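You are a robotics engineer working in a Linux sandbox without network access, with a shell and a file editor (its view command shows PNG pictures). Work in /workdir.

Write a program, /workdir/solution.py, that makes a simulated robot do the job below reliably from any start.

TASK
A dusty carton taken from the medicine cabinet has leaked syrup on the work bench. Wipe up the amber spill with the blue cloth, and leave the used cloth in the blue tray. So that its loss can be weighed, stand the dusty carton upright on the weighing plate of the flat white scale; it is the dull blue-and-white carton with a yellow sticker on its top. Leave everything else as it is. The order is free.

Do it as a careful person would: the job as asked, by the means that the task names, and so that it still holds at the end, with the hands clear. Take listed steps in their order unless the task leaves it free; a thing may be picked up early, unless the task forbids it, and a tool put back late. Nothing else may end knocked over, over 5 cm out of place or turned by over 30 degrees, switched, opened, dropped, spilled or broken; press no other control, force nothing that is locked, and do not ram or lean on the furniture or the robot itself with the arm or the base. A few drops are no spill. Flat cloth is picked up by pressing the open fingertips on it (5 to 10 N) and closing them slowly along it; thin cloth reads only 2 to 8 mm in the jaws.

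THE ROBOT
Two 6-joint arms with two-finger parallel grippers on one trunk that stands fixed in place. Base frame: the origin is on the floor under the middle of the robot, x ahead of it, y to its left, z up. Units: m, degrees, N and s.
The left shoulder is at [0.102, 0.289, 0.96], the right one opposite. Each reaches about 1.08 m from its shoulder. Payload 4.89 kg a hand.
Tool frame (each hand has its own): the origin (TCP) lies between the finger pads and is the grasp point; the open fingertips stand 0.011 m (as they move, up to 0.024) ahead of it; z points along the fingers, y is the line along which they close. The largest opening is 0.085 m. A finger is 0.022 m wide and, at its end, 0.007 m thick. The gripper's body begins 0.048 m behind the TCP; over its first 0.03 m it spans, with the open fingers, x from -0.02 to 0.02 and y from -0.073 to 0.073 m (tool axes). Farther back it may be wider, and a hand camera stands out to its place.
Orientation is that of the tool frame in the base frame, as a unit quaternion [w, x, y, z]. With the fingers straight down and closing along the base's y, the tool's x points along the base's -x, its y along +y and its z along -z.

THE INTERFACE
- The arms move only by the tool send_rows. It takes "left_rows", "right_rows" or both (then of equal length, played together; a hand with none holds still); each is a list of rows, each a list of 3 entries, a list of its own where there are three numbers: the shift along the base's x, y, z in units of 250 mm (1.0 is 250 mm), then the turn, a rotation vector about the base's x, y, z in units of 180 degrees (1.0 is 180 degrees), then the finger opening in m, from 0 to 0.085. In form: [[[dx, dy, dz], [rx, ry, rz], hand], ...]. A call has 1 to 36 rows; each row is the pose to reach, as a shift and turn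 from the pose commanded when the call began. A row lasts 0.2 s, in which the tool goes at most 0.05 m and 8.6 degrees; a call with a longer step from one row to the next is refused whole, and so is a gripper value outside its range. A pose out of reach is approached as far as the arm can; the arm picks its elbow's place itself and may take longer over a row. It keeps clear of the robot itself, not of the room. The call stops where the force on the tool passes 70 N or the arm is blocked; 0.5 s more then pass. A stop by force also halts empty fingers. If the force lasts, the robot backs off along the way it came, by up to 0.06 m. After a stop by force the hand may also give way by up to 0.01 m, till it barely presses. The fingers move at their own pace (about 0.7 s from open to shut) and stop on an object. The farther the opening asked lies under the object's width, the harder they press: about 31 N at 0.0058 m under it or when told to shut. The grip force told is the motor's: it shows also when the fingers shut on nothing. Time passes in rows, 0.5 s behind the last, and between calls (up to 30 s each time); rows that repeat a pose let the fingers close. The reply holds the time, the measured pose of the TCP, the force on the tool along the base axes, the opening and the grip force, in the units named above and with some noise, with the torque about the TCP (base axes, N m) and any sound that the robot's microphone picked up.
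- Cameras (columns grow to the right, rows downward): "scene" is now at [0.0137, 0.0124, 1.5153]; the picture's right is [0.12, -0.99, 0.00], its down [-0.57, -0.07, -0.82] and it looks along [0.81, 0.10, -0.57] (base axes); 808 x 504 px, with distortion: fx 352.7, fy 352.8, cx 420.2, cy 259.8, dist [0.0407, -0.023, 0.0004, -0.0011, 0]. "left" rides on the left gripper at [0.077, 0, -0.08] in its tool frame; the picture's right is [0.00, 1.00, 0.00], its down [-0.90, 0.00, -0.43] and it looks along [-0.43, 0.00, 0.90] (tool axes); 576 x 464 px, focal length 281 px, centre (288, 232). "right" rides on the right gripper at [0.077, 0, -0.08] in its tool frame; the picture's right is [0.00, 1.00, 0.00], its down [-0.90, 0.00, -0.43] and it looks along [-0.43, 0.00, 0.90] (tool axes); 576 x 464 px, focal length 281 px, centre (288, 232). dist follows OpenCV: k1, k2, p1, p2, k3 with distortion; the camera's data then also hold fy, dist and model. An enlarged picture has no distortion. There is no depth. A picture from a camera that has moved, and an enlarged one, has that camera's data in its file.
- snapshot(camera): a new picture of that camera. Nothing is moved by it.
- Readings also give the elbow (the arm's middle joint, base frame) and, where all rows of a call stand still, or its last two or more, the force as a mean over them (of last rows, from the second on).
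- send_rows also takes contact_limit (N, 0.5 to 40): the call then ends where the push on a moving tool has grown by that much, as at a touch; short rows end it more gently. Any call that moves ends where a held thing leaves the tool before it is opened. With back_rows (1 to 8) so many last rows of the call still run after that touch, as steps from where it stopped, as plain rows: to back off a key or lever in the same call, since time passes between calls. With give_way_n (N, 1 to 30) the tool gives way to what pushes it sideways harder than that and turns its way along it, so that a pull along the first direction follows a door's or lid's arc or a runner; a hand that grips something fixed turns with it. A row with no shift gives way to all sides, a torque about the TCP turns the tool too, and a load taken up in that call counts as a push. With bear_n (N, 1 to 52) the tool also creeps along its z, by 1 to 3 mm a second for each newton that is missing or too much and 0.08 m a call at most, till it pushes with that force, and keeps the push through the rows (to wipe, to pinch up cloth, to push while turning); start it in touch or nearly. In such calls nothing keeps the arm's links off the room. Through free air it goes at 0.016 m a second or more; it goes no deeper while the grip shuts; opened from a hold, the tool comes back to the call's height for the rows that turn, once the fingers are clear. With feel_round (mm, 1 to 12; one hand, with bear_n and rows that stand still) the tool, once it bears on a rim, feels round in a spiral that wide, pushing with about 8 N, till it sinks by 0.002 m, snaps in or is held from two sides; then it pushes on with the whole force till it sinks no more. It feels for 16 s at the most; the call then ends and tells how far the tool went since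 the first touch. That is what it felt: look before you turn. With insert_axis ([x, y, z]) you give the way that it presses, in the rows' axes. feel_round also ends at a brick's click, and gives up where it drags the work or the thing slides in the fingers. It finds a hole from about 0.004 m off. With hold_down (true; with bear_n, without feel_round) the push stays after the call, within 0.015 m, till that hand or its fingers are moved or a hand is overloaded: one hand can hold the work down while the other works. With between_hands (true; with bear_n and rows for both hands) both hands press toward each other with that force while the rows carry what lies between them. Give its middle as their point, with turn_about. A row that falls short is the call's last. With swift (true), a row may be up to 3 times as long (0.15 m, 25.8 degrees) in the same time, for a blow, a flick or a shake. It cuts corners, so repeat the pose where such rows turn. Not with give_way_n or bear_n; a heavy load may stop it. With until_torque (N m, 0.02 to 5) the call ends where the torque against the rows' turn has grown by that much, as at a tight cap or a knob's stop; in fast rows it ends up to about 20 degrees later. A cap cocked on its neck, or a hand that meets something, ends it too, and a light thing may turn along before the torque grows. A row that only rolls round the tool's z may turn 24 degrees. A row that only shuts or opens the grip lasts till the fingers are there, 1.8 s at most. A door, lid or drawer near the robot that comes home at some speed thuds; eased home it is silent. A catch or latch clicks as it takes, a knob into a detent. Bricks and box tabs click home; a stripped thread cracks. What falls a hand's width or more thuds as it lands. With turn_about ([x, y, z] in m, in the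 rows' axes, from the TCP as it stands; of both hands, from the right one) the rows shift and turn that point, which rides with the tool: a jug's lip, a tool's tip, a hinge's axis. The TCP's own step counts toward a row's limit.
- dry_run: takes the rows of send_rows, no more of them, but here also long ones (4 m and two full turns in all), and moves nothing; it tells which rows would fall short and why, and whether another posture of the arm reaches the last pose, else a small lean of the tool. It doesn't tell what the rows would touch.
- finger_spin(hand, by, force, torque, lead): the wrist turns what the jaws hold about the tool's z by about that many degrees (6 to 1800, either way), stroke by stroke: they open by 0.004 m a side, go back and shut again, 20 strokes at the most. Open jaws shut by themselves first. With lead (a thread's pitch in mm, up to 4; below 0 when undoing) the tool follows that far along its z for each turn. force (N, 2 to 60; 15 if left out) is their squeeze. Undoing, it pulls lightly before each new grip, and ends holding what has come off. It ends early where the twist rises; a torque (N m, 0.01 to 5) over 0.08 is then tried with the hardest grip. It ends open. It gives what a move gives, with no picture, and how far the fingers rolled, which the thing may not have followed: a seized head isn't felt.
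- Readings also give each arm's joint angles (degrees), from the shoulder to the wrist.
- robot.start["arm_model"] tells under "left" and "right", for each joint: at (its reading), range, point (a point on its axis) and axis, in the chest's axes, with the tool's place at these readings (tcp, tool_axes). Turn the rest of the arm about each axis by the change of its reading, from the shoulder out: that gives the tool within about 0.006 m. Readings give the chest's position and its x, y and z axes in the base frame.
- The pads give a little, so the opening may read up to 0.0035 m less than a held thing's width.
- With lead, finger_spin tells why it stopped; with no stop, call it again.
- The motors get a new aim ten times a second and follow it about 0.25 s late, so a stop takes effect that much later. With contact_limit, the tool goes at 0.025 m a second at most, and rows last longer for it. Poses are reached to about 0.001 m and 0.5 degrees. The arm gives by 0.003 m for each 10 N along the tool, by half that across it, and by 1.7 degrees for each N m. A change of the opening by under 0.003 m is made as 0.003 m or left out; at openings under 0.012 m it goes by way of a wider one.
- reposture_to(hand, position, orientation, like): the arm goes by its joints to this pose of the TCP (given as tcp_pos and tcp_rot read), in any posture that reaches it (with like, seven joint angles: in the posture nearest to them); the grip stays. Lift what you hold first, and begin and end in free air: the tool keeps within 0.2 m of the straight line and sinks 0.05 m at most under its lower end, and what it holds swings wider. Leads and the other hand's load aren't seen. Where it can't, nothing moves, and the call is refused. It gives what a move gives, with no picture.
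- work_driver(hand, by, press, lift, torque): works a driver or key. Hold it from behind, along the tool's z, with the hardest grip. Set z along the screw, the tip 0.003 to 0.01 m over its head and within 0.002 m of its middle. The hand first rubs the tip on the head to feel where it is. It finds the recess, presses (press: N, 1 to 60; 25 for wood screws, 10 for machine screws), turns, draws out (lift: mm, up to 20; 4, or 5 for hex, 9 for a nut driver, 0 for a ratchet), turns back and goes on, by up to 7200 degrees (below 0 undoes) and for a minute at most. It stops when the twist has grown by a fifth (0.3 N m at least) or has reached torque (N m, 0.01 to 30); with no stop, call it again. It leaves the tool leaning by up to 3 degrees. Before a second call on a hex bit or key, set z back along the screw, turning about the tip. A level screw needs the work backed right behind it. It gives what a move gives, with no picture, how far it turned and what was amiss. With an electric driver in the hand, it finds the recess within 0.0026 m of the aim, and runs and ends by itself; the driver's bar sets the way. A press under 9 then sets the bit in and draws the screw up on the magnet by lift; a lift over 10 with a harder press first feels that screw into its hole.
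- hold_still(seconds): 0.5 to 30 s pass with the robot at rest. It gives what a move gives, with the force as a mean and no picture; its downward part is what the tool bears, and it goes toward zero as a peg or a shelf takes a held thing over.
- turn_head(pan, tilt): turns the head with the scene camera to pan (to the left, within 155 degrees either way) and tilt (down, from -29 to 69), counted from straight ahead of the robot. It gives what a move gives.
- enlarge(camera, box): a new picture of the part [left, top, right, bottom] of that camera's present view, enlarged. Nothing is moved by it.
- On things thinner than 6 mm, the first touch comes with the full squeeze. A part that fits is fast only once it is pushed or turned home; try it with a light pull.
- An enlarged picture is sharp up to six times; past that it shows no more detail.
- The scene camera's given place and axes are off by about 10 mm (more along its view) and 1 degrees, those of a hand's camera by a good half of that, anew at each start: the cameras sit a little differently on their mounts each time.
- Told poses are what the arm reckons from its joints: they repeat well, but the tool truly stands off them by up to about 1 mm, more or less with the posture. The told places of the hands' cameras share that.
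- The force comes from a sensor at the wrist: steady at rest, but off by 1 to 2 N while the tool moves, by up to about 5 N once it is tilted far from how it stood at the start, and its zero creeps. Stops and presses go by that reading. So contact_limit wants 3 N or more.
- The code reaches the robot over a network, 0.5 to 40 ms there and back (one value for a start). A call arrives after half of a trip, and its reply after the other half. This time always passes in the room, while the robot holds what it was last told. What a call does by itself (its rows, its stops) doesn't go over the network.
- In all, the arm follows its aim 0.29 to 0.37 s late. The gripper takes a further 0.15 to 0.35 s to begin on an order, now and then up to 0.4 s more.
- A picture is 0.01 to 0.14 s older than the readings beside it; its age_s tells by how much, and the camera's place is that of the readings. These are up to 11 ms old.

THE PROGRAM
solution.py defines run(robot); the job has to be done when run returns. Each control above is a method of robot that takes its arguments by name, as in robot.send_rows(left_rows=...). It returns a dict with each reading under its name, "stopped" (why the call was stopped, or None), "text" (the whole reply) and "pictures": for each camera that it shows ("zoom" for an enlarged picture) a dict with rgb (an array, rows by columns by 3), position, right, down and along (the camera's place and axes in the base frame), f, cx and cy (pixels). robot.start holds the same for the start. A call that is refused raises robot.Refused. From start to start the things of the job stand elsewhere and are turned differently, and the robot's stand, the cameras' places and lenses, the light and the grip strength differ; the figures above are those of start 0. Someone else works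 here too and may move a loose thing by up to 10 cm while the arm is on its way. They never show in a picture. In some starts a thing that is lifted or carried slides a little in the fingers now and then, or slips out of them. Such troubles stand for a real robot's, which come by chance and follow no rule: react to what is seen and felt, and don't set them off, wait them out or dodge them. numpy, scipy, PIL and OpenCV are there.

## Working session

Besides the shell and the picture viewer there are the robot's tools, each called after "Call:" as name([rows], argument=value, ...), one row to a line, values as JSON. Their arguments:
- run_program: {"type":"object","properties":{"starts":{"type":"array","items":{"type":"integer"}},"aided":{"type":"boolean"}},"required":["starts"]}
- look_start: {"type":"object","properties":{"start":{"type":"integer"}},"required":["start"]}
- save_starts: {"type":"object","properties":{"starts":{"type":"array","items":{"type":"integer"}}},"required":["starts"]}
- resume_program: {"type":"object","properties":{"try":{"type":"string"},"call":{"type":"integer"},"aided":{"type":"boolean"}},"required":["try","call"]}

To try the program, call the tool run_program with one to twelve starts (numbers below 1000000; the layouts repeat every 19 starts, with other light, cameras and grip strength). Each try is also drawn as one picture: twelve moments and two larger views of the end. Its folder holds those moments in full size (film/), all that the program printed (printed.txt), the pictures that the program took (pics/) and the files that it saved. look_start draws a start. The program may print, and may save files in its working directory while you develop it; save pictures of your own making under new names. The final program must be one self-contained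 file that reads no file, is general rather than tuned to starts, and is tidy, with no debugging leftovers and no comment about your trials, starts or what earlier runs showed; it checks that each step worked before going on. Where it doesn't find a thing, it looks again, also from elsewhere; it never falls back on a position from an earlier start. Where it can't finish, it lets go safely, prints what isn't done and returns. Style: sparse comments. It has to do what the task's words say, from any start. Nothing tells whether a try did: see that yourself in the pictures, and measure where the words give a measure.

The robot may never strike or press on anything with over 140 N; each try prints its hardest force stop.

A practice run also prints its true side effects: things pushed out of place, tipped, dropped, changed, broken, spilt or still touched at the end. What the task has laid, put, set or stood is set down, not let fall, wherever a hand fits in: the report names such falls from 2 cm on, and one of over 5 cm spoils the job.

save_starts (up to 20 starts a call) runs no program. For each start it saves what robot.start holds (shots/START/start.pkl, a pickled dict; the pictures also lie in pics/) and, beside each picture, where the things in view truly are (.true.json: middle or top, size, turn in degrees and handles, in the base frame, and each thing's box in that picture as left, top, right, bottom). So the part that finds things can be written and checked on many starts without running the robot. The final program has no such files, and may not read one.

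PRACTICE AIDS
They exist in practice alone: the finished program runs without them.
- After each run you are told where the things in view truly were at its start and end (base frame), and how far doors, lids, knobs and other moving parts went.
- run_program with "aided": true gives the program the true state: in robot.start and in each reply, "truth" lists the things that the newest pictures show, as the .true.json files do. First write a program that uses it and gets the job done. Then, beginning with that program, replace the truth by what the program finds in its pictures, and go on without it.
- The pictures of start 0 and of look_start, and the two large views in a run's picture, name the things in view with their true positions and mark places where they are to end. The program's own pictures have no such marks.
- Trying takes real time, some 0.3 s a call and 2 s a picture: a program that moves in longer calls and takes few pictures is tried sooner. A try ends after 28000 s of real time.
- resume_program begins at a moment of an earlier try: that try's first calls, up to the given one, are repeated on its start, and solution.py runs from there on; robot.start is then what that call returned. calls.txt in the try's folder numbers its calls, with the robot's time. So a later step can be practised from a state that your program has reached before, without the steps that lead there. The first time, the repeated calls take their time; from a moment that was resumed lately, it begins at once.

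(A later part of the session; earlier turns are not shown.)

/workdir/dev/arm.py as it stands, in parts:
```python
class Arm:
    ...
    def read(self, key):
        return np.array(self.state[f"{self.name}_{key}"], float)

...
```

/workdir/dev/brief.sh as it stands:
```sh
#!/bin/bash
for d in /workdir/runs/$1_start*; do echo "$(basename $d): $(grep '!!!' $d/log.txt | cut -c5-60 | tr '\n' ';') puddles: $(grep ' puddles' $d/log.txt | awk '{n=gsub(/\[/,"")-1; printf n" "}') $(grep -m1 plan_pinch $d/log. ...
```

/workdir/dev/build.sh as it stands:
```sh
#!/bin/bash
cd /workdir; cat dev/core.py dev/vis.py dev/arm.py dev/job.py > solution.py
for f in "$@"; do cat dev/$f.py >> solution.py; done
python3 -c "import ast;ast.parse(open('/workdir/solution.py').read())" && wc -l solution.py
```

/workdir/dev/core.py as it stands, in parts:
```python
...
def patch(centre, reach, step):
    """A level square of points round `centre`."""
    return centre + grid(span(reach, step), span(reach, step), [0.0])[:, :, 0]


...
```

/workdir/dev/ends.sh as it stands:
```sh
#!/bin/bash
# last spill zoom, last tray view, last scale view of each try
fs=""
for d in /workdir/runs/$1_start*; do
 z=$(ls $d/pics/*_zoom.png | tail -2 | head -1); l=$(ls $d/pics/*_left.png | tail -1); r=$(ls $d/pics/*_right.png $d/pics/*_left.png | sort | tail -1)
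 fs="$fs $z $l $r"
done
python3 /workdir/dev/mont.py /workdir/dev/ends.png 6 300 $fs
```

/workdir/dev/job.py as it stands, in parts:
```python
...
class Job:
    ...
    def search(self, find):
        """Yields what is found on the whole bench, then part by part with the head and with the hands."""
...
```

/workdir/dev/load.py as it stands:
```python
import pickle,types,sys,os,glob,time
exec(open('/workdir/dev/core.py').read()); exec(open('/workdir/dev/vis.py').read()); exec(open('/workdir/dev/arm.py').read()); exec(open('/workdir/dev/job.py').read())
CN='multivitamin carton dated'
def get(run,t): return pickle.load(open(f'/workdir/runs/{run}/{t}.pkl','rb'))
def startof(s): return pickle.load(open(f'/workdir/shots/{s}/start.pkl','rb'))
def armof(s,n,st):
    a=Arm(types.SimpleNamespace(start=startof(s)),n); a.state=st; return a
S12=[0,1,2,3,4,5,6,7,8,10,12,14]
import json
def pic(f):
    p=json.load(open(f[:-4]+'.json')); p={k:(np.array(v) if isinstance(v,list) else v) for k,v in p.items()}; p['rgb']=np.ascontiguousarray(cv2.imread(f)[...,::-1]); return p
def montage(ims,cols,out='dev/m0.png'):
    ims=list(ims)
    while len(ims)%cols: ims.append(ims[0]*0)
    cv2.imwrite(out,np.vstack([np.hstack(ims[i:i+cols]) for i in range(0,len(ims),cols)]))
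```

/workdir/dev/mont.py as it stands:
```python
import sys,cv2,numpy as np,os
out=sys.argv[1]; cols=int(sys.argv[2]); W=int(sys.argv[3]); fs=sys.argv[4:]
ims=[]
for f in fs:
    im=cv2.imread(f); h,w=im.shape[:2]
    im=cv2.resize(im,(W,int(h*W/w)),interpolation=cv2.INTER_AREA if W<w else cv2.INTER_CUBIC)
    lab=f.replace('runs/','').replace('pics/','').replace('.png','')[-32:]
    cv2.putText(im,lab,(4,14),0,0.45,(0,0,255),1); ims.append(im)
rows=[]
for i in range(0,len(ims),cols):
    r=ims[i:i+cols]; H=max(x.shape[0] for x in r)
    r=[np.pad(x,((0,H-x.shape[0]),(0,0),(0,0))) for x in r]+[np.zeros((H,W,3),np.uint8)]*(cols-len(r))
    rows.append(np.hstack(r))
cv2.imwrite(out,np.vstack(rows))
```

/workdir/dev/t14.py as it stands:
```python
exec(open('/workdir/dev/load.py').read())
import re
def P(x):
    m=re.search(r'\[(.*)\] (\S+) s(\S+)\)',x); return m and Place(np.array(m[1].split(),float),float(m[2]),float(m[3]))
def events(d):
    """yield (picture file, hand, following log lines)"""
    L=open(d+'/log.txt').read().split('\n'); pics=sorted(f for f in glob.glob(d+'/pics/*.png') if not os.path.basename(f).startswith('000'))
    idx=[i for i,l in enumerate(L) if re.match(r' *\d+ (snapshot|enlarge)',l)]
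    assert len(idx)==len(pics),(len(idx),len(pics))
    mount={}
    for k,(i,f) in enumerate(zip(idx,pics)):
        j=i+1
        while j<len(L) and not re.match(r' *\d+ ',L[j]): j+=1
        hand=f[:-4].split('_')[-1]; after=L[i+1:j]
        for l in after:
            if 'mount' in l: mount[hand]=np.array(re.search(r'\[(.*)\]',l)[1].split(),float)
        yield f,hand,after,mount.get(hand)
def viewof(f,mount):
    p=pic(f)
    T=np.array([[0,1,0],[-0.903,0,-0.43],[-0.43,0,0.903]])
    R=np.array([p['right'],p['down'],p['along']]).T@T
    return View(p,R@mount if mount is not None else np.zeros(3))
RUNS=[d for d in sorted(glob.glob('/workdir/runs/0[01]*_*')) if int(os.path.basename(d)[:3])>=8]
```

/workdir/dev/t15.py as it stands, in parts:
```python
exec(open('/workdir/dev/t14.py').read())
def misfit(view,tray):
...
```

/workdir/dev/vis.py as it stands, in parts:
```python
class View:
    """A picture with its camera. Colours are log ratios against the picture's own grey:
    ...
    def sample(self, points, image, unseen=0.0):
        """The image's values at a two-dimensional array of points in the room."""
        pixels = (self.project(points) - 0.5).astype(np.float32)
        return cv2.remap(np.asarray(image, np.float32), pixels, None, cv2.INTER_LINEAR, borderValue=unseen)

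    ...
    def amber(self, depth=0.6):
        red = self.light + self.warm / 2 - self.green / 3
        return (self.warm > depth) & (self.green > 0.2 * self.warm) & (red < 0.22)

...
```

Call:
run_program(starts=[20001,21134,22267,23400,24533,25666,26799,27932,29065,30197,31334,32467])

```text
start 20001: the program ran to its end; ended at 220 s after 118 calls; force stops 0; side effects: none; picture: runs/012_start20001/film.png
truly, at the start (base frame, m): cleaning cloth middle [1.009, 0.202, 0.81], its own corners [[1.099, 0.152, 0.804], [0.96, 0.12, 0.801], [0.896, 0.239, 0.801], [1.063, 0.294, 0.801]], 51% lying open; blue stock tray middle [0.773, 0.543, 0.825], turned 169.0 degrees; multivitamin carton dated 01/27 middle [0.637, 0.151, 0.855], turned 112.0 degrees; bench scale pan top [0.74, -0.198, 0.818], turned 180.0 degrees; bench scale tare button middle [0.685, -0.094, 0.819], slid to -0.0 (shut 0.0, open 0.002); multivitamin carton flap middle [0.94, 0.35, 0.911], turned to -0.0 degrees (shut 0.0, open 170.0); vitamin C syrup carton flap middle [0.94, 0.44, 0.915], turned to -0.0 degrees (shut 0.0, open 170.0); bench scale middle [0.74, -0.18, 0.809], turned 180.0 degrees; opened multivitamin carton middle [0.94, 0.35, 0.855], turned -90.0 degrees; opened vitamin C syrup carton middle [0.94, 0.44, 0.857], turned -94.0 degrees; dosing cup middle [0.94, 0.54, 0.821], turned -90.0 degrees; left bench drawer middle [0.815, 0.378, 0.678], slid to 0.0 (shut 0.0, open 0.32)
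truly, at the end (base frame, m): cleaning cloth middle [0.781, 0.528, 0.818], its own corners [[0.853, 0.521, 0.814], [0.733, 0.515, 0.813], [0.758, 0.472, 0.813], [0.782, 0.557, 0.805]], 25% lying open; blue stock tray middle [0.773, 0.543, 0.825], turned 169.0 degrees; multivitamin carton dated 01/27 middle [0.739, -0.196, 0.873], turned 112.0 degrees; bench scale pan top [0.74, -0.198, 0.818], turned -180.0 degrees
truly, parts that move: bench scale tare button slides from 0 (shut) to 2 (open) mm: -0 at the start, -0 to -0 on the way, -0 at the end; multivitamin carton flap turns from 0 (shut) to 170 (open) degrees: -0 at the start, -0 to -0 on the way, -0 at the end; vitamin C syrup carton flap turns from 0 (shut) to 170 (open) degrees: -0 at the start, -0 to -0 on the way, -0 at the end; left bench drawer slides from 0 (shut) to 320 (open) mm: 0 at the start, 0 to 0 on the way, 0 at the end; middle bench drawer slides from 0 (shut) to 320 (open) mm: 0 at the start, 0 to 0 on the way, 0 at the end; cough syrup carton flap turns from 0 (shut) to 170 (open) degrees: 125 at the start, 125 to 125 on the way, 125 at the end; spray bottle trigger turns from 0 (shut) to 20 (open) degrees: -0 at the start, -0 to -0 on the way, -0 at the end; hand rub pump slides from 0 (shut) to 13 (open) mm: -0 at the start, -0 to -0 on the way, -0 at the end

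start 21134: the program ran to its end; ended at 203 s after 106 calls; force stops 0; side effects: none; picture: runs/012_start21134/film.png
truly, at the start (base frame, m): cleaning cloth middle [1.009, 0.202, 0.81], its own corners [[1.099, 0.152, 0.804], [0.96, 0.12, 0.801], [0.897, 0.238, 0.801], [1.063, 0.294, 0.801]], 51% lying open; blue stock tray middle [0.724, 0.525, 0.825], turned 89.0 degrees; multivitamin carton dated 01/27 middle [0.864, -0.088, 0.855], turned -6.0 degrees; bench scale pan top [0.74, -0.198, 0.818], turned 180.0 degrees; bench scale tare button middle [0.685, -0.094, 0.819], slid to -0.0 (shut 0.0, open 0.002); bench scale middle [0.74, -0.18, 0.809], turned 180.0 degrees; multivitamin carton flap middle [0.94, 0.35, 0.911], turned to -0.0 degrees (shut 0.0, open 170.0); vitamin C syrup carton flap middle [0.94, 0.44, 0.915], turned to -0.0 degrees (shut 0.0, open 170.0); opened multivitamin carton middle [0.94, 0.35, 0.855], turned -90.0 degrees; opened vitamin C syrup carton middle [0.94, 0.44, 0.857], turned -94.0 degrees
truly, at the end (base frame, m): cleaning cloth middle [0.732, 0.526, 0.817], its own corners [[0.807, 0.54, 0.807], [0.7, 0.522, 0.805], [0.628, 0.505, 0.825], [0.732, 0.564, 0.805]], 27% lying open; blue stock tray middle [0.724, 0.525, 0.825], turned 89.0 degrees; multivitamin carton dated 01/27 middle [0.739, -0.197, 0.873], turned -6.0 degrees; bench scale pan top [0.74, -0.198, 0.818], turned 180.0 degrees
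truly, parts that move: bench scale tare button slides from 0 (shut) to 2 (open) mm: -0 at the start, -0 to -0 on the way, -0 at the end; multivitamin carton flap turns from 0 (shut) to 170 (open) degrees: -0 at the start, -0 to -0 on the way, -0 at the end; vitamin C syrup carton flap turns from 0 (shut) to 170 (open) degrees: -0 at the start, -0 to -0 on the way, -0 at the end; middle bench drawer slides from 0 (shut) to 320 (open) mm: 0 at the start, 0 to 0 on the way, 0 at the end; cough syrup carton flap turns from 0 (shut) to 170 (open) degrees: 125 at the start, 125 to 125 on the way, 125 at the end; left bench drawer slides from 0 (shut) to 320 (open) mm: 0 at the start, 0 to 0 on the way, 0 at the end; spray bottle trigger turns from 0 (shut) to 20 (open) degrees: -0 at the start, -0 to -0 on the way, -0 at the end; hand rub pump slides from 0 (shut) to 13 (open) mm: -0 at the start, -0 to -0 on the way, -0 at the end

start 22267: the program ran to its end; ended at 214 s after 114 calls; force stops 0; side effects: none; picture: runs/012_start22267/film.png
truly, at the start (base frame, m): cleaning cloth middle [1.009, 0.152, 0.81], its own corners [[1.099, 0.102, 0.804], [0.96, 0.07, 0.801], [0.896, 0.189, 0.801], [1.063, 0.244, 0.801]], 51% lying open; blue stock tray middle [0.714, 0.338, 0.825], turned -4.0 degrees; multivitamin carton dated 01/27 middle [0.638, 0.036, 0.855], turned 24.0 degrees; bench scale pan top [0.74, -0.248, 0.818], turned 180.0 degrees; bench scale tare button middle [0.685, -0.144, 0.819], slid to -0.0 (shut 0.0, open 0.002); bench scale middle [0.74, -0.23, 0.809], turned 180.0 degrees
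truly, at the end (base frame, m): cleaning cloth middle [0.723, 0.337, 0.819], its own corners [[0.799, 0.332, 0.805], [0.703, 0.32, 0.805], [0.621, 0.324, 0.805], [0.72, 0.349, 0.805]], 25% lying open; blue stock tray middle [0.714, 0.338, 0.825], turned -4.0 degrees; multivitamin carton dated 01/27 middle [0.738, -0.247, 0.873], turned 25.0 degrees; bench scale pan top [0.74, -0.248, 0.818], turned 180.0 degrees
truly, parts that move: bench scale tare button slides from 0 (shut) to 2 (open) mm: -0 at the start, -0 to -0 on the way, -0 at the end; middle bench drawer slides from 0 (shut) to 320 (open) mm: 0 at the start, 0 to 0 on the way, 0 at the end; multivitamin carton flap turns from 0 (shut) to 170 (open) degrees: -0 at the start, -0 to -0 on the way, -0 at the end; left bench drawer slides from 0 (shut) to 320 (open) mm: 0 at the start, 0 to 0 on the way, 0 at the end; vitamin C syrup carton flap turns from 0 (shut) to 170 (open) degrees: -0 at the start, -0 to -0 on the way, -0 at the end; cough syrup carton flap turns from 0 (shut) to 170 (open) degrees: 125 at the start, 125 to 125 on the way, 125 at the end; spray bottle trigger turns from 0 (shut) to 20 (open) degrees: -0 at the start, -0 to -0 on the way, -0 at the end; hand rub pump slides from 0 (shut) to 13 (open) mm: -0 at the start, -0 to -0 on the way, -0 at the end

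start 23400: the program ran to its end; ended at 210 s after 111 calls; force stops 0; side effects: none; picture: runs/012_start23400/film.png
truly, at the start (base frame, m): cleaning cloth middle [1.009, 0.152, 0.81], its own corners [[1.099, 0.102, 0.804], [0.96, 0.07, 0.801], [0.896, 0.189, 0.801], [1.063, 0.244, 0.801]], 51% lying open; blue stock tray middle [0.774, 0.45, 0.825], turned 171.0 degrees; multivitamin carton dated 01/27 middle [0.701, 0.015, 0.855], turned 125.0 degrees; bench scale pan top [0.74, -0.248, 0.818], turned 180.0 degrees; bench scale tare button middle [0.685, -0.144, 0.819], slid to -0.0 (shut 0.0, open 0.002); bench scale middle [0.74, -0.23, 0.809], turned 180.0 degrees; multivitamin carton flap middle [0.94, 0.3, 0.911], turned to -0.0 degrees (shut 0.0, open 170.0); vitamin C syrup carton flap middle [0.94, 0.39, 0.915], turned to -0.0 degrees (shut 0.0, open 170.0)
truly, at the end (base frame, m): cleaning cloth middle [0.785, 0.448, 0.818], its own corners [[0.843, 0.483, 0.805], [0.736, 0.434, 0.805], [0.744, 0.386, 0.807], [0.771, 0.463, 0.805]], 26% lying open; blue stock tray middle [0.774, 0.45, 0.825], turned 171.0 degrees; multivitamin carton dated 01/27 middle [0.734, -0.248, 0.873], turned 125.0 degrees; bench scale pan top [0.74, -0.248, 0.818], turned -180.0 degrees
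truly, parts that move: bench scale tare button slides from 0 (shut) to 2 (open) mm: -0 at the start, -0 to -0 on the way, -0 at the end; multivitamin carton flap turns from 0 (shut) to 170 (open) degrees: -0 at the start, -0 to -0 on the way, -0 at the end; vitamin C syrup carton flap turns from 0 (shut) to 170 (open) degrees: -0 at the start, -0 to -0 on the way, -0 at the end; middle bench drawer slides from 0 (shut) to 320 (open) mm: 0 at the start, 0 to 0 on the way, 0 at the end; left bench drawer slides from 0 (shut) to 320 (open) mm: 0 at the start, 0 to 0 on the way, 0 at the end; cough syrup carton flap turns from 0 (shut) to 170 (open) degrees: 125 at the start, 125 to 125 on the way, 125 at the end; spray bottle trigger turns from 0 (shut) to 20 (open) degrees: -0 at the start, -0 to -0 on the way, -0 at the end; hand rub pump slides from 0 (shut) to 13 (open) mm: -0 at the start, -0 to -0 on the way, -0 at the end

start 24533: the program ran to its end; ended at 238 s after 134 calls; force stops 0; side effects: none; picture: runs/012_start24533/film.png
truly, at the start (base frame, m): cleaning cloth middle [1.009, 0.102, 0.81], its own corners [[1.099, 0.052, 0.804], [0.96, 0.02, 0.801], [0.897, 0.138, 0.801], [1.063, 0.194, 0.801]], 51% lying open; blue stock tray middle [0.74, 0.39, 0.825], turned -166.0 degrees; multivitamin carton dated 01/27 middle [0.668, 0.085, 0.855], turned 62.0 degrees; bench scale pan top [0.74, -0.298, 0.818], turned 180.0 degrees; bench scale tare button middle [0.685, -0.194, 0.819], slid to -0.0 (shut 0.0, open 0.002); bench scale middle [0.74, -0.28, 0.809], turned 180.0 degrees; multivitamin carton flap middle [0.94, 0.25, 0.911], turned to -0.0 degrees (shut 0.0, open 170.0); vitamin C syrup carton flap middle [0.94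, 0.34, 0.915], turned to -0.0 degrees (shut 0.0, open 170.0); opened multivitamin carton middle [0.94, 0.25, 0.855], turned -90.0 degrees; opened vitamin C syrup carton middle [0.94, 0.34, 0.857], turned -94.0 degrees; multivitamin carton middle [0.935, -0.19, 0.855], turned -97.0 degrees; multivitamin carton middle [0.94, -0.28, 0.855], turned -86.0 degrees
truly, at the end (base frame, m): cleaning cloth middle [0.749, 0.381, 0.818], its own corners [[0.795, 0.419, 0.805], [0.701, 0.383, 0.805], [0.726, 0.321, 0.81], [0.745, 0.407, 0.805]], 24% lying open; blue stock tray middle [0.74, 0.39, 0.825], turned -166.0 degrees; multivitamin carton dated 01/27 middle [0.74, -0.298, 0.873], turned 62.0 degrees; bench scale pan top [0.74, -0.298, 0.818], turned 180.0 degrees
truly, parts that move: bench scale tare button slides from 0 (shut) to 2 (open) mm: -0 at the start, -0 to -0 on the way, -0 at the end; multivitamin carton flap turns from 0 (shut) to 170 (open) degrees: -0 at the start, -0 to -0 on the way, -0 at the end; vitamin C syrup carton flap turns from 0 (shut) to 170 (open) degrees: -0 at the start, -0 to -0 on the way, -0 at the end; middle bench drawer slides from 0 (shut) to 320 (open) mm: 0 at the start, 0 to 0 on the way, 0 at the end; left bench drawer slides from 0 (shut) to 320 (open) mm: 0 at the start, 0 to 0 on the way, 0 at the end; cough syrup carton flap turns from 0 (shut) to 170 (open) degrees: 125 at the start, 125 to 125 on the way, 125 at the end; spray bottle trigger turns from 0 (shut) to 20 (open) degrees: -0 at the start, -0 to -0 on the way, -0 at the end; hand rub pump slides from 0 (shut) to 13 (open) mm: -0 at the start, -0 to -0 on the way, -0 at the end

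start 25666: the program ran to its end; ended at 235 s after 122 calls; force stops 0; side effects: none; picture: runs/012_start25666/film.png
truly, at the start (base frame, m): cleaning cloth middle [1.009, 0.152, 0.81], its own corners [[1.099, 0.102, 0.804], [0.96, 0.07, 0.801], [0.897, 0.188, 0.801], [1.063, 0.244, 0.801]], 51% lying open; blue stock tray middle [0.727, 0.537, 0.825], turned 91.0 degrees; multivitamin carton dated 01/27 middle [0.907, 0.004, 0.855], turned -51.0 degrees; bench scale pan top [0.74, -0.248, 0.818], turned 180.0 degrees; bench scale tare button middle [0.685, -0.144, 0.819], slid to -0.0 (shut 0.0, open 0.002); bench scale middle [0.74, -0.23, 0.809], turned 180.0 degrees; multivitamin carton flap middle [0.94, 0.3, 0.911], turned to -0.0 degrees (shut 0.0, open 170.0); vitamin C syrup carton flap middle [0.94, 0.39, 0.915], turned to -0.0 degrees (shut 0.0, open 170.0); opened multivitamin carton middle [0.94, 0.3, 0.855], turned -90.0 degrees; opened vitamin C syrup carton middle [0.94, 0.39, 0.857], turned -94.0 degrees
truly, at the end (base frame, m): cleaning cloth middle [0.733, 0.539, 0.818], its own corners [[0.814, 0.523, 0.807], [0.691, 0.542, 0.805], [0.661, 0.488, 0.808], [0.73, 0.575, 0.805]], 27% lying open; blue stock tray middle [0.727, 0.537, 0.825], turned 91.0 degrees; multivitamin carton dated 01/27 middle [0.739, -0.245, 0.873], turned -50.0 degrees; bench scale pan top [0.74, -0.248, 0.818], turned 180.0 degrees
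truly, parts that move: bench scale tare button slides from 0 (shut) to 2 (open) mm: -0 at the start, -0 to -0 on the way, -0 at the end; multivitamin carton flap turns from 0 (shut) to 170 (open) degrees: -0 at the start, -0 to -0 on the way, -0 at the end; vitamin C syrup carton flap turns from 0 (shut) to 170 (open) degrees: -0 at the start, -0 to -0 on the way, -0 at the end; middle bench drawer slides from 0 (shut) to 320 (open) mm: 0 at the start, 0 to 0 on the way, 0 at the end; spray bottle trigger turns from 0 (shut) to 20 (open) degrees: -0 at the start, -0 to -0 on the way, -0 at the end; cough syrup carton flap turns from 0 (shut) to 170 (open) degrees: 125 at the start, 125 to 125 on the way, 125 at the end; hand rub pump slides from 0 (shut) to 13 (open) mm: -0 at the start, -0 to -0 on the way, -0 at the end; left bench drawer slides from 0 (shut) to 320 (open) mm: 0 at the start, 0 to 0 on the way, 0 at the end

start 26799: the program ran to its end; ended at 215 s after 112 calls; force stops 0; side effects: none; picture: runs/012_start26799/film.png
truly, at the start (base frame, m): cleaning cloth middle [1.009, 0.152, 0.81], its own corners [[1.099, 0.102, 0.804], [0.96, 0.07, 0.801], [0.896, 0.189, 0.801], [1.063, 0.244, 0.801]], 51% lying open; blue stock tray middle [0.768, 0.478, 0.825], turned 1.0 degrees; multivitamin carton dated 01/27 middle [0.814, -0.045, 0.855], turned -14.0 degrees; bench scale pan top [0.74, -0.248, 0.818], turned 180.0 degrees; bench scale tare button middle [0.685, -0.144, 0.819], slid to -0.0 (shut 0.0, open 0.002); multivitamin carton flap middle [0.94, 0.3, 0.911], turned to -0.0 degrees (shut 0.0, open 170.0); bench scale middle [0.74, -0.23, 0.809], turned 180.0 degrees; vitamin C syrup carton flap middle [0.94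, 0.39, 0.915], turned to -0.0 degrees (shut 0.0, open 170.0); opened multivitamin carton middle [0.94, 0.3, 0.855], turned -90.0 degrees; opened vitamin C syrup carton middle [0.94, 0.39, 0.857], turned -94.0 degrees
truly, at the end (base frame, m): cleaning cloth middle [0.774, 0.476, 0.819], its own corners [[0.828, 0.541, 0.806], [0.735, 0.444, 0.805], [0.74, 0.412, 0.805], [0.775, 0.501, 0.805]], 25% lying open; blue stock tray middle [0.768, 0.478, 0.825], turned 1.0 degrees; multivitamin carton dated 01/27 middle [0.743, -0.248, 0.873], turned -14.0 degrees; bench scale pan top [0.74, -0.248, 0.818], turned 180.0 degrees
truly, parts that move: bench scale tare button slides from 0 (shut) to 2 (open) mm: -0 at the start, -0 to -0 on the way, -0 at the end; multivitamin carton flap turns from 0 (shut) to 170 (open) degrees: -0 at the start, -0 to -0 on the way, -0 at the end; vitamin C syrup carton flap turns from 0 (shut) to 170 (open) degrees: -0 at the start, -0 to -0 on the way, -0 at the end; middle bench drawer slides from 0 (shut) to 320 (open) mm: 0 at the start, 0 to 0 on the way, 0 at the end; spray bottle trigger turns from 0 (shut) to 20 (open) degrees: -0 at the start, -0 to -0 on the way, -0 at the end; cough syrup carton flap turns from 0 (shut) to 170 (open) degrees: 125 at the start, 125 to 125 on the way, 125 at the end; left bench drawer slides from 0 (shut) to 320 (open) mm: 0 at the start, 0 to 0 on the way, 0 at the end; hand rub pump slides from 0 (shut) to 13 (open) mm: -0 at the start, -0 to -0 on the way, -0 at the end

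start 27932: the program ran to its end; ended at 193 s after 104 calls; force stops 0; side effects: none; picture: runs/012_start27932/film.png
truly, at the start (base frame, m): cleaning cloth middle [1.009, 0.202, 0.81], its own corners [[1.099, 0.152, 0.804], [0.96, 0.12, 0.801], [0.897, 0.238, 0.801], [1.063, 0.294, 0.801]], 51% lying open; blue stock tray middle [0.693, 0.532, 0.825], turned 175.0 degrees; multivitamin carton dated 01/27 middle [0.653, 0.012, 0.855], turned -165.0 degrees; bench scale pan top [0.74, -0.198, 0.818], turned 180.0 degrees; bench scale tare button middle [0.685, -0.094, 0.819], slid to -0.0 (shut 0.0, open 0.002); bench scale middle [0.74, -0.18, 0.809], turned 180.0 degrees
truly, at the end (base frame, m): cleaning cloth middle [0.702, 0.54, 0.819], its own corners [[0.713, 0.58, 0.805], [0.661, 0.531, 0.805], [0.682, 0.477, 0.805], [0.713, 0.548, 0.808]], 21% lying open; blue stock tray middle [0.693, 0.532, 0.825], turned 175.0 degrees; multivitamin carton dated 01/27 middle [0.742, -0.196, 0.873], turned -166.0 degrees; bench scale pan top [0.74, -0.198, 0.818], turned 180.0 degrees
truly, parts that move: bench scale tare button slides from 0 (shut) to 2 (open) mm: -0 at the start, -0 to -0 on the way, -0 at the end; middle bench drawer slides from 0 (shut) to 320 (open) mm: 0 at the start, 0 to 0 on the way, 0 at the end; multivitamin carton flap turns from 0 (shut) to 170 (open) degrees: -0 at the start, -0 to -0 on the way, -0 at the end; vitamin C syrup carton flap turns from 0 (shut) to 170 (open) degrees: -0 at the start, -0 to -0 on the way, -0 at the end; cough syrup carton flap turns from 0 (shut) to 170 (open) degrees: 125 at the start, 125 to 125 on the way, 125 at the end; left bench drawer slides from 0 (shut) to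 320 (open) mm: 0 at the start, 0 to 0 on the way, 0 at the end; spray bottle trigger turns from 0 (shut) to 20 (open) degrees: -0 at the start, -0 to -0 on the way, -0 at the end; hand rub pump slides from 0 (shut) to 13 (open) mm: -0 at the start, -0 to -0 on the way, -0 at the end

start 29065: the program ran to its end; ended at 212 s after 105 calls; force stops 0; side effects: none; picture: runs/012_start29065/film.png
truly, at the start (base frame, m): cleaning cloth middle [1.059, 0.102, 0.81], its own corners [[1.149, 0.052, 0.804], [1.01, 0.02, 0.801], [0.947, 0.138, 0.801], [1.113, 0.194, 0.801]], 51% lying open; blue stock tray middle [0.76, 0.394, 0.825], turned 10.0 degrees; multivitamin carton dated 01/27 middle [0.806, -0.111, 0.855], turned -30.0 degrees; bench scale pan top [0.79, -0.298, 0.818], turned 180.0 degrees; bench scale tare button middle [0.735, -0.194, 0.819], slid to -0.0 (shut 0.0, open 0.002); bench scale middle [0.79, -0.28, 0.809], turned 180.0 degrees
truly, at the end (base frame, m): cleaning cloth middle [0.769, 0.381, 0.82], its own corners [[0.804, 0.425, 0.805], [0.729, 0.387, 0.805], [0.694, 0.328, 0.808], [0.754, 0.397, 0.805]], 23% lying open; blue stock tray middle [0.76, 0.394, 0.825], turned 10.0 degrees; multivitamin carton dated 01/27 middle [0.788, -0.3, 0.873], turned -30.0 degrees; bench scale pan top [0.79, -0.298, 0.818], turned 180.0 degrees
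truly, parts that move: bench scale tare button slides from 0 (shut) to 2 (open) mm: -0 at the start, -0 to -0 on the way, -0 at the end; middle bench drawer slides from 0 (shut) to 320 (open) mm: 0 at the start, 0 to 0 on the way, 0 at the end; multivitamin carton flap turns from 0 (shut) to 170 (open) degrees: -0 at the start, -0 to -0 on the way, -0 at the end; vitamin C syrup carton flap turns from 0 (shut) to 170 (open) degrees: -0 at the start, -0 to -0 on the way, -0 at the end; cough syrup carton flap turns from 0 (shut) to 170 (open) degrees: 125 at the start, 125 to 125 on the way, 125 at the end; left bench drawer slides from 0 (shut) to 320 (open) mm: 0 at the start, 0 to 0 on the way, 0 at the end; spray bottle trigger turns from 0 (shut) to 20 (open) degrees: -0 at the start, -0 to -0 on the way, -0 at the end

start 30197: the program ran to its end; ended at 219 s after 123 calls; force stops 0; side effects: none; picture: runs/012_start30197/film.png
truly, at the start (base frame, m): cleaning cloth middle [1.009, 0.202, 0.81], its own corners [[1.099, 0.152, 0.804], [0.96, 0.12, 0.801], [0.896, 0.239, 0.801], [1.063, 0.294, 0.801]], 51% lying open; blue stock tray middle [0.724, 0.525, 0.825], turned 89.0 degrees; multivitamin carton dated 01/27 middle [0.864, -0.088, 0.855], turned -6.0 degrees; bench scale pan top [0.74, -0.198, 0.818], turned 180.0 degrees; bench scale tare button middle [0.685, -0.094, 0.819], slid to -0.0 (shut 0.0, open 0.002); bench scale middle [0.74, -0.18, 0.809], turned 180.0 degrees
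truly, at the end (base frame, m): cleaning cloth middle [0.731, 0.518, 0.818], its own corners [[0.77, 0.561, 0.805], [0.701, 0.511, 0.805], [0.623, 0.487, 0.805], [0.732, 0.55, 0.805]], 31% lying open; blue stock tray middle [0.724, 0.525, 0.825], turned 89.0 degrees; multivitamin carton dated 01/27 middle [0.74, -0.198, 0.873], turned -6.0 degrees; bench scale pan top [0.74, -0.198, 0.818], turned -180.0 degrees
truly, parts that move: bench scale tare button slides from 0 (shut) to 2 (open) mm: -0 at the start, -0 to -0 on the way, -0 at the end; middle bench drawer slides from 0 (shut) to 320 (open) mm: 0 at the start, 0 to 0 on the way, 0 at the end; vitamin C syrup carton flap turns from 0 (shut) to 170 (open) degrees: -0 at the start, -0 to -0 on the way, -0 at the end; multivitamin carton flap turns from 0 (shut) to 170 (open) degrees: -0 at the start, -0 to -0 on the way, -0 at the end; cough syrup carton flap turns from 0 (shut) to 170 (open) degrees: 125 at the start, 125 to 125 on the way, 125 at the end; left bench drawer slides from 0 (shut) to 320 (open) mm: 0 at the start, 0 to 0 on the way, 0 at the end; spray bottle trigger turns from 0 (shut) to 20 (open) degrees: -0 at the start, -0 to -0 on the way, -0 at the end; hand rub pump slides from 0 (shut) to 13 (open) mm: -0 at the start, -0 to -0 on the way, -0 at the end

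start 31334: the program ran to its end; ended at 219 s after 118 calls; force stops 0; side effects: none; picture: runs/012_start31334/film.png
truly, at the start (base frame, m): cleaning cloth middle [1.009, 0.152, 0.81], its own corners [[1.099, 0.102, 0.804], [0.96, 0.07, 0.801], [0.896, 0.189, 0.801], [1.063, 0.244, 0.801]], 51% lying open; blue stock tray middle [0.724, 0.415, 0.825], turned -11.0 degrees; multivitamin carton dated 01/27 middle [0.639, 0.049, 0.855], turned 33.0 degrees; bench scale pan top [0.74, -0.248, 0.818], turned 180.0 degrees; bench scale tare button middle [0.685, -0.144, 0.819], slid to -0.0 (shut 0.0, open 0.002); bench scale middle [0.74, -0.23, 0.809], turned 180.0 degrees
truly, at the end (base frame, m): cleaning cloth middle [0.732, 0.403, 0.818], its own corners [[0.812, 0.45, 0.809], [0.708, 0.383, 0.809], [0.709, 0.344, 0.816], [0.728, 0.427, 0.805]], 26% lying open; blue stock tray middle [0.724, 0.415, 0.825], turned -11.0 degrees; multivitamin carton dated 01/27 middle [0.74, -0.248, 0.873], turned 34.0 degrees; bench scale pan top [0.74, -0.248, 0.818], turned -180.0 degrees
truly, parts that move: bench scale tare button slides from 0 (shut) to 2 (open) mm: -0 at the start, -0 to -0 on the way, -0 at the end; middle bench drawer slides from 0 (shut) to 320 (open) mm: 0 at the start, 0 to 0 on the way, 0 at the end; multivitamin carton flap turns from 0 (shut) to 170 (open) degrees: -0 at the start, -0 to -0 on the way, -0 at the end; left bench drawer slides from 0 (shut) to 320 (open) mm: 0 at the start, 0 to 0 on the way, 0 at the end; vitamin C syrup carton flap turns from 0 (shut) to 170 (open) degrees: -0 at the start, -0 to -0 on the way, -0 at the end; cough syrup carton flap turns from 0 (shut) to 170 (open) degrees: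 125 at the start, 125 to 125 on the way, 125 at the end; spray bottle trigger turns from 0 (shut) to 20 (open) degrees: -0 at the start, -0 to -0 on the way, -0 at the end; hand rub pump slides from 0 (shut) to 13 (open) mm: -0 at the start, -0 to -0 on the way, -0 at the end

start 32467: the program ran to its end; ended at 216 s after 113 calls; force stops 0; side effects: none; picture: runs/012_start32467/film.png
truly, at the start (base frame, m): cleaning cloth middle [1.009, 0.152, 0.81], its own corners [[1.099, 0.102, 0.804], [0.96, 0.07, 0.801], [0.897, 0.188, 0.801], [1.063, 0.244, 0.801]], 51% lying open; blue stock tray middle [0.716, 0.385, 0.825], turned 161.0 degrees; multivitamin carton dated 01/27 middle [0.78, -0.065, 0.855], turned -73.0 degrees; bench scale pan top [0.74, -0.248, 0.818], turned 180.0 degrees; bench scale tare button middle [0.685, -0.144, 0.819], slid to -0.0 (shut 0.0, open 0.002); bench scale middle [0.74, -0.23, 0.809], turned 180.0 degrees; vitamin C syrup carton middle [0.932, -0.32, 0.857], turned -79.0 degrees; multivitamin carton middle [0.94, -0.23, 0.855], turned -86.0 degrees; multivitamin carton middle [0.935, -0.14, 0.855], turned -97.0 degrees
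truly, at the end (base frame, m): cleaning cloth middle [0.721, 0.382, 0.819], its own corners [[0.781, 0.396, 0.808], [0.685, 0.343, 0.805], [0.657, 0.353, 0.805], [0.734, 0.409, 0.805]], 27% lying open; blue stock tray middle [0.716, 0.385, 0.825], turned 161.0 degrees; multivitamin carton dated 01/27 middle [0.741, -0.25, 0.873], turned -72.0 degrees; bench scale pan top [0.74, -0.248, 0.818], turned 180.0 degrees
truly, parts that move: bench scale tare button slides from 0 (shut) to 2 (open) mm: -0 at the start, -0 to -0 on the way, -0 at the end; middle bench drawer slides from 0 (shut) to 320 (open) mm: 0 at the start, 0 to 0 on the way, 0 at the end; multivitamin carton flap turns from 0 (shut) to 170 (open) degrees: -0 at the start, -0 to -0 on the way, -0 at the end; vitamin C syrup carton flap turns from 0 (shut) to 170 (open) degrees: -0 at the start, -0 to -0 on the way, -0 at the end; cough syrup carton flap turns from 0 (shut) to 170 (open) degrees: 125 at the start, 125 to 125 on the way, 125 at the end; left bench drawer slides from 0 (shut) to 320 (open) mm: 0 at the start, 0 to 0 on the way, 0 at the end; spray bottle trigger turns from 0 (shut) to 20 (open) degrees: -0 at the start, -0 to -0 on the way, -0 at the end; hand rub pump slides from 0 (shut) to 13 (open) mm: -0 at the start, -0 to -0 on the way, -0 at the end
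```

```bash
cd /workdir; dev/brief.sh 012; cat runs/012_*/printed.txt; cat > dev/slides.py <<'EOF'
import glob,os,re,sys
for d in sorted(glob.glob('/workdir/runs/%s_*'%sys.argv[1])):
    z=None; out=[]; stops=0; sounds=[]
    for l in open(d+'/log.txt'):
        m=re.match(r' *\d+ +[\d.]+ [lr] .*?\[(\S+), (\S+), (\S+)\] F',l)
        if m: z=float(m[3])
        if "'contact_limit': 3" in l and 'stopped' in l: stops+=1
        if re.search('sound|hear|short',l): sounds.append(l[-90:].strip())
        m=re.search(r'carton_in_hand P\(\[ *\S+ +\S+ +([\d.]+)',l)
        if m: out.append(round(1000*(float(m[1])-z)))
    if max(out)-min(out)>4 or stops or sounds: print(os.path.basename(d),out,'stops',stops,sounds)
EOF
python3 dev/slides.py 012; dev/ends.sh 012
```

```text
012_start20001:  puddles: 1 5 0 0  tool(2,15)] w 0.0097
012_start21134:  puddles: 1 4 0 0  tool(-13,15)] w 0.0053
012_start22267:  puddles: 1 2 1 0 0  tool(-15,20)] w 0.0048
012_start23400:  puddles: 1 3 0 0  tool(-0,20)] w 0.0084
012_start24533: Retry the carton slid in the fingers; puddles: 1 3 0 0  tool(-18,25)] w 0.0051
012_start25666:  puddles: 1 4 1 0 0  tool(-1,20)] w 0.0053
012_start26799:  puddles: 1 5 0 0  tool(-16,20)] w 0.0052
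012_start27932:  puddles: 1 2 0 0  tool(-13,15)] w 0.0048
012_start29065:  puddles: 1 3 0 0  tool(-2,35)] w 0.0053
012_start30197: Retry the carton slid in the fingers; puddles: 1 2 1 0 0  tool(-13,15)] w 0.0041
012_start31334:  puddles: 1 4 0 0  tool(-16,20)] w 0.0052
012_start32467:  puddles: 1 3 1 0 0  tool(-16,20)] w 0.0084
012_start23400 [25, 25, 25, 11, 11, 10, 11, 11, 10, 10, 10, 11] stops 0 []
012_start24533 [25, 24, 24, 24, 24, 24, 12, 10, 10, 12, 7, 8, 2, 24, 22, 22, 24, 24, 24] stops 1 []
012_start27932 [24, 24, 24, 24, 24, 24, 24, 24, 20, 18, 20] stops 0 []
012_start30197 [24, 24, 24, 8, 4, 24, 24, 24, 25, 24, 24, 24, 24, 24] stops 0 []
012_start31334 [24, 24, 24, 24, 14, 14, 14, 14, 14, 13, 13, 14, 14] stops 1 []
```

View /workdir/dev/ends.png

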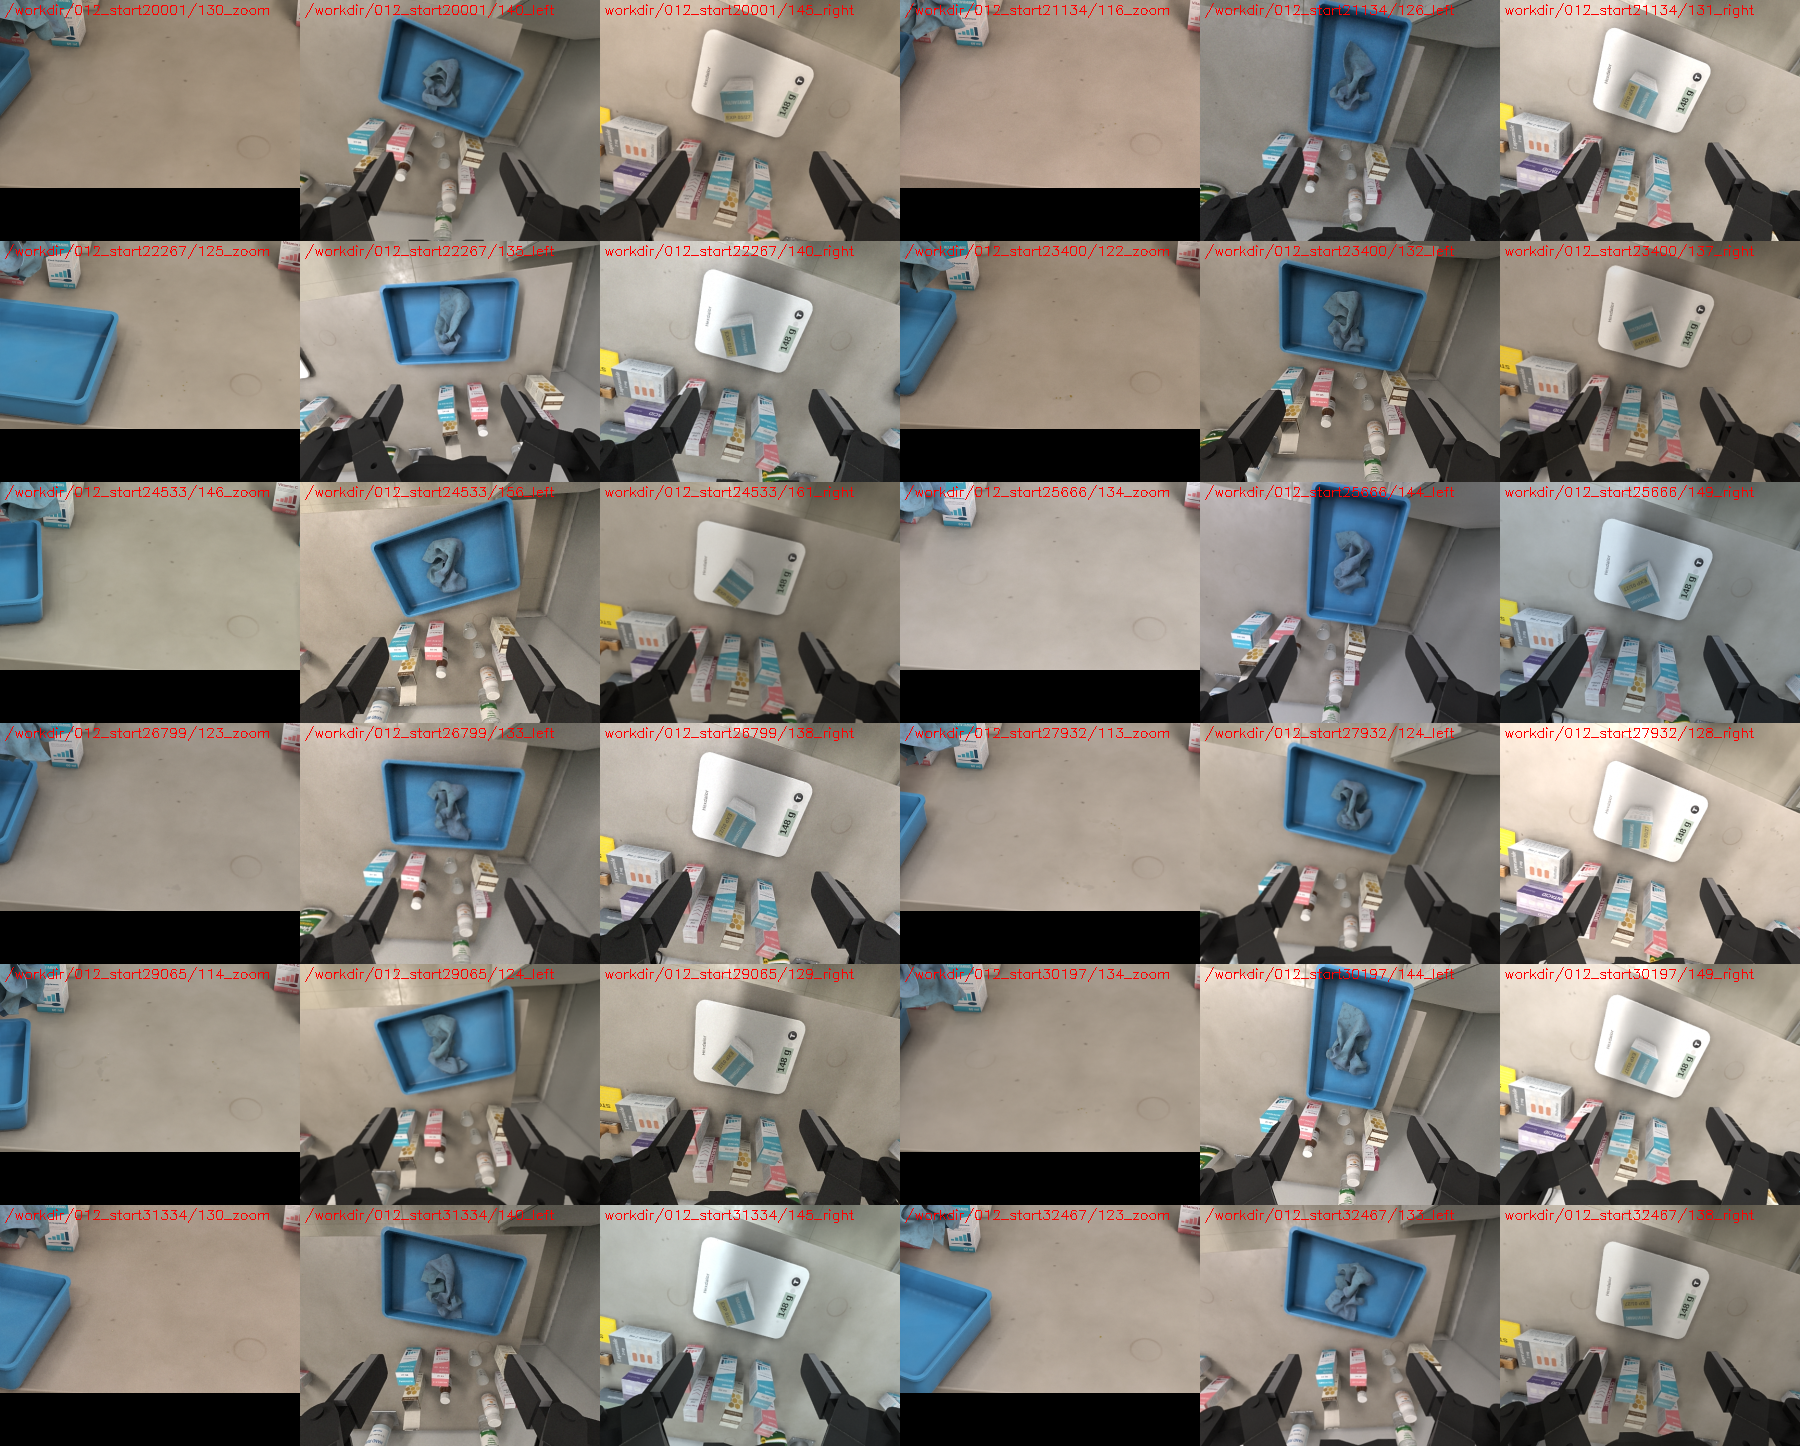

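```bash
cd /workdir; python3 - <<'EOF'
exec(open('/workdir/dev/t14.py').read())
ims=[]
for d in RUNS:
    ev=[(f,a) for f,h,a,m in events(d) if any('puddles' in l for l in a)]
    if not ev: continue
    sp=[re.search(r'\[(.*)\]',l)[1].split() for l in open(d+'/log.txt') if 'find_spill A' in l][0]
    c=np.array([float(sp[0]),float(sp[1]),0.8]); pts=patch(c,0.11,0.0005)
    v0,v=View(pic(ev[0][0])),View(pic(ev[-1][0]))
    a0=v0.sample(pts,v0.amber(0.3)).sum()/4; a1=v.sample(pts,v.amber(0.3)).sum()/4; a2=v.sample(pts,v.amber(0.15)).sum()/4
    print(os.path.basename(d)[9:],'%.0f>%.0f(%.0f)'%(a0,a1,a2),end='; ')
    if any(k in d for k in ('23400','21134','27932','29065')): 
        im=cv2.imread(ev[-1][0]); h,w=im.shape[:2]; ims.append(cv2.resize(im,(700,440)))
montage(ims,2,'dev/m0.png')
EOF
```

```text
130 4451>0(0); 131 4382>0(0); 132 4480>0(0); 133 4692>0(0); 134 4494>0(0); 138 4582>0(1); 139 4672>0(1); 141 4304>0(0); 152 4503>0(4); 153 4803>0(1); 157 4470>0(0); 160 4358>0(0); 10723 4137>0(0); 11874 4254>0(0); 12936 4231>0(4); 14057 4432>0(3); 2002 4278>0(1); 3071 4712>0(0); 4118 4671>0(2); 5263 4423>0(0); 6377 4941>0(1); 7409 4616>0(12); 8555 4408>5(22); 9681 4296>0(3); 14057 4432>0(0); 161 4623>0(0); 163 4320>0(7); 165 4472>0(0); 20001 4611>0(2); 21134 4314>0(10); 22267 4305>0(9); 23400 4435>10(25); 24533 4315>0(0); 25666 4621>0(0); 26799 4403>0(0); 27932 4364>0(8); 29065 4495>0(6); 30197 4405>0(5); 31334 4462>0(1); 32467 4426>6(12); 
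```

View /workdir/dev/m0.png

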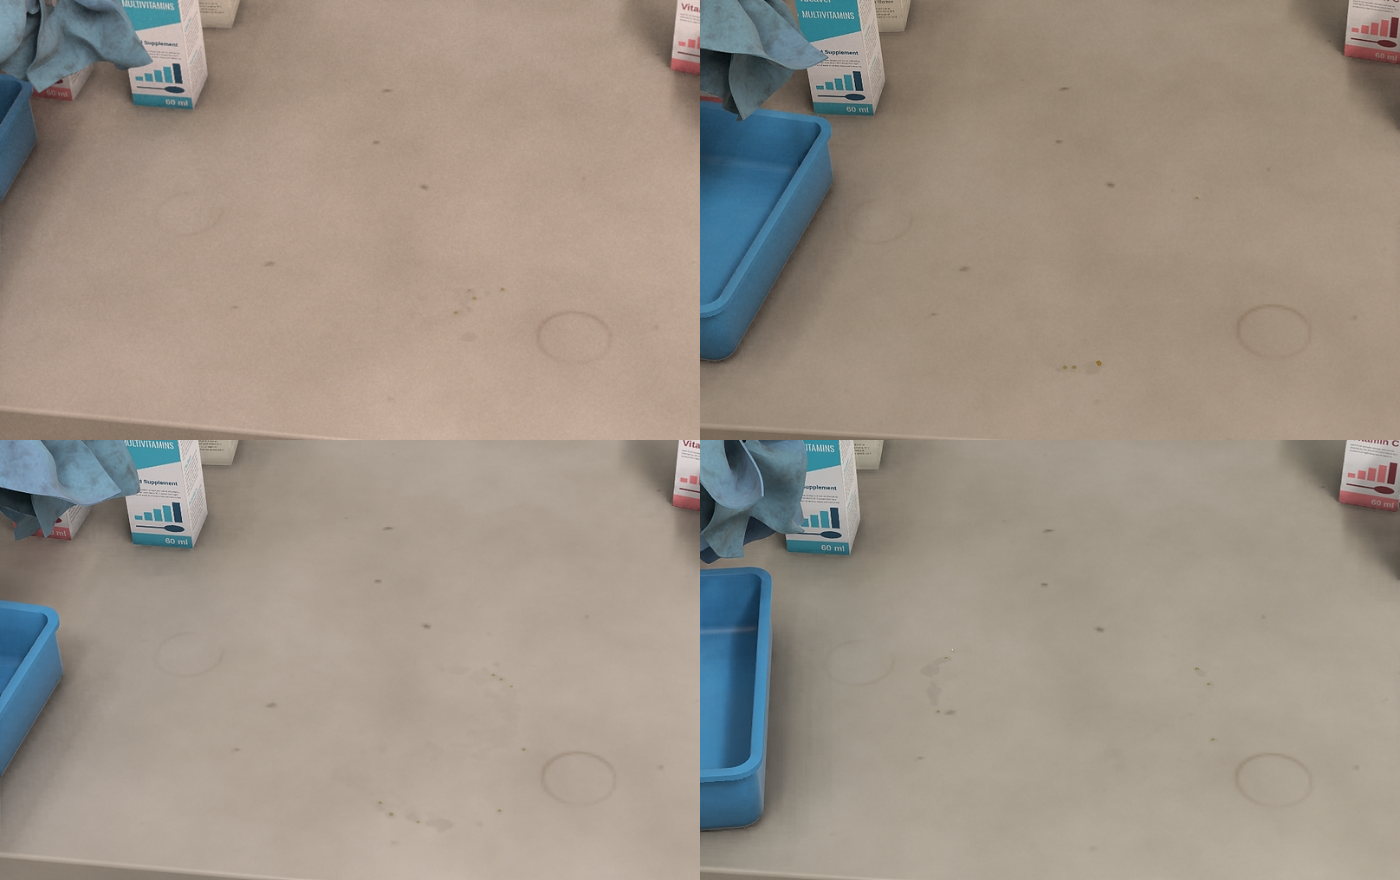

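```bash
cd /workdir; dev/build.sh; cp solution.py dev/final_a.py; md5sum solution.py; grep -nE 'open\(|truth|print\(|#' solution.py; python3 - <<'EOF'
import ast,re
s=open('/workdir/solution.py').read(); t=ast.parse(s)
names=[n.name for n in ast.walk(t) if isinstance(n,(ast.FunctionDef,ast.ClassDef))]
names+=[x.id for n in t.body if isinstance(n,ast.Assign) for x in ast.walk(n.targets[0]) if isinstance(x,ast.Name)]
names+=['itertools','math','namedtuple','cv2','ndimage','optimize','Rotation']
print('unused:',[n for n in names if len(re.findall(r'\b'+n+r'\b',s))<2 and not n.startswith('__')])
EOF
python3 -c "
for s in [410007,423116,437281,441923,458402,466570,472345,489011,495128,503777,517654,529830]: print(s,s%19,end='; ')"
```

```text
812 solution.py
00fa223234d0036dc508f14a5c380636  solution.py
146:    def carton_print(self):
227:    image = view.carton_print()
318:    return best_guess(view, view.carton_print(), [(tcp + z * UP, yaw) for z in span(0.036, 0.0015)])
520:    # Looking
563:    # The carton
591:            # The carton's near edge has to stay clear of the knuckles.
611:            carton = fit_carton(view, view.carton_print(), carton._replace(pos=top), with_height=False)
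665:    # The cloth
734:                # A mere drop is not worth shoving the tray for.
784:            # The cloth hides too much to find the tray anew, so it is laid aside first.
803:    # The carton goes first to clear the place of the spill, and is checked again at the end.
812:        print(f"Not done: {name} ({reason}).")
unused: ['run']
410007 6; 423116 5; 437281 15; 441923 2; 458402 8; 466570 6; 472345 5; 489011 8; 495128 7; 503777 11; 517654 18; 529830 15; 
```

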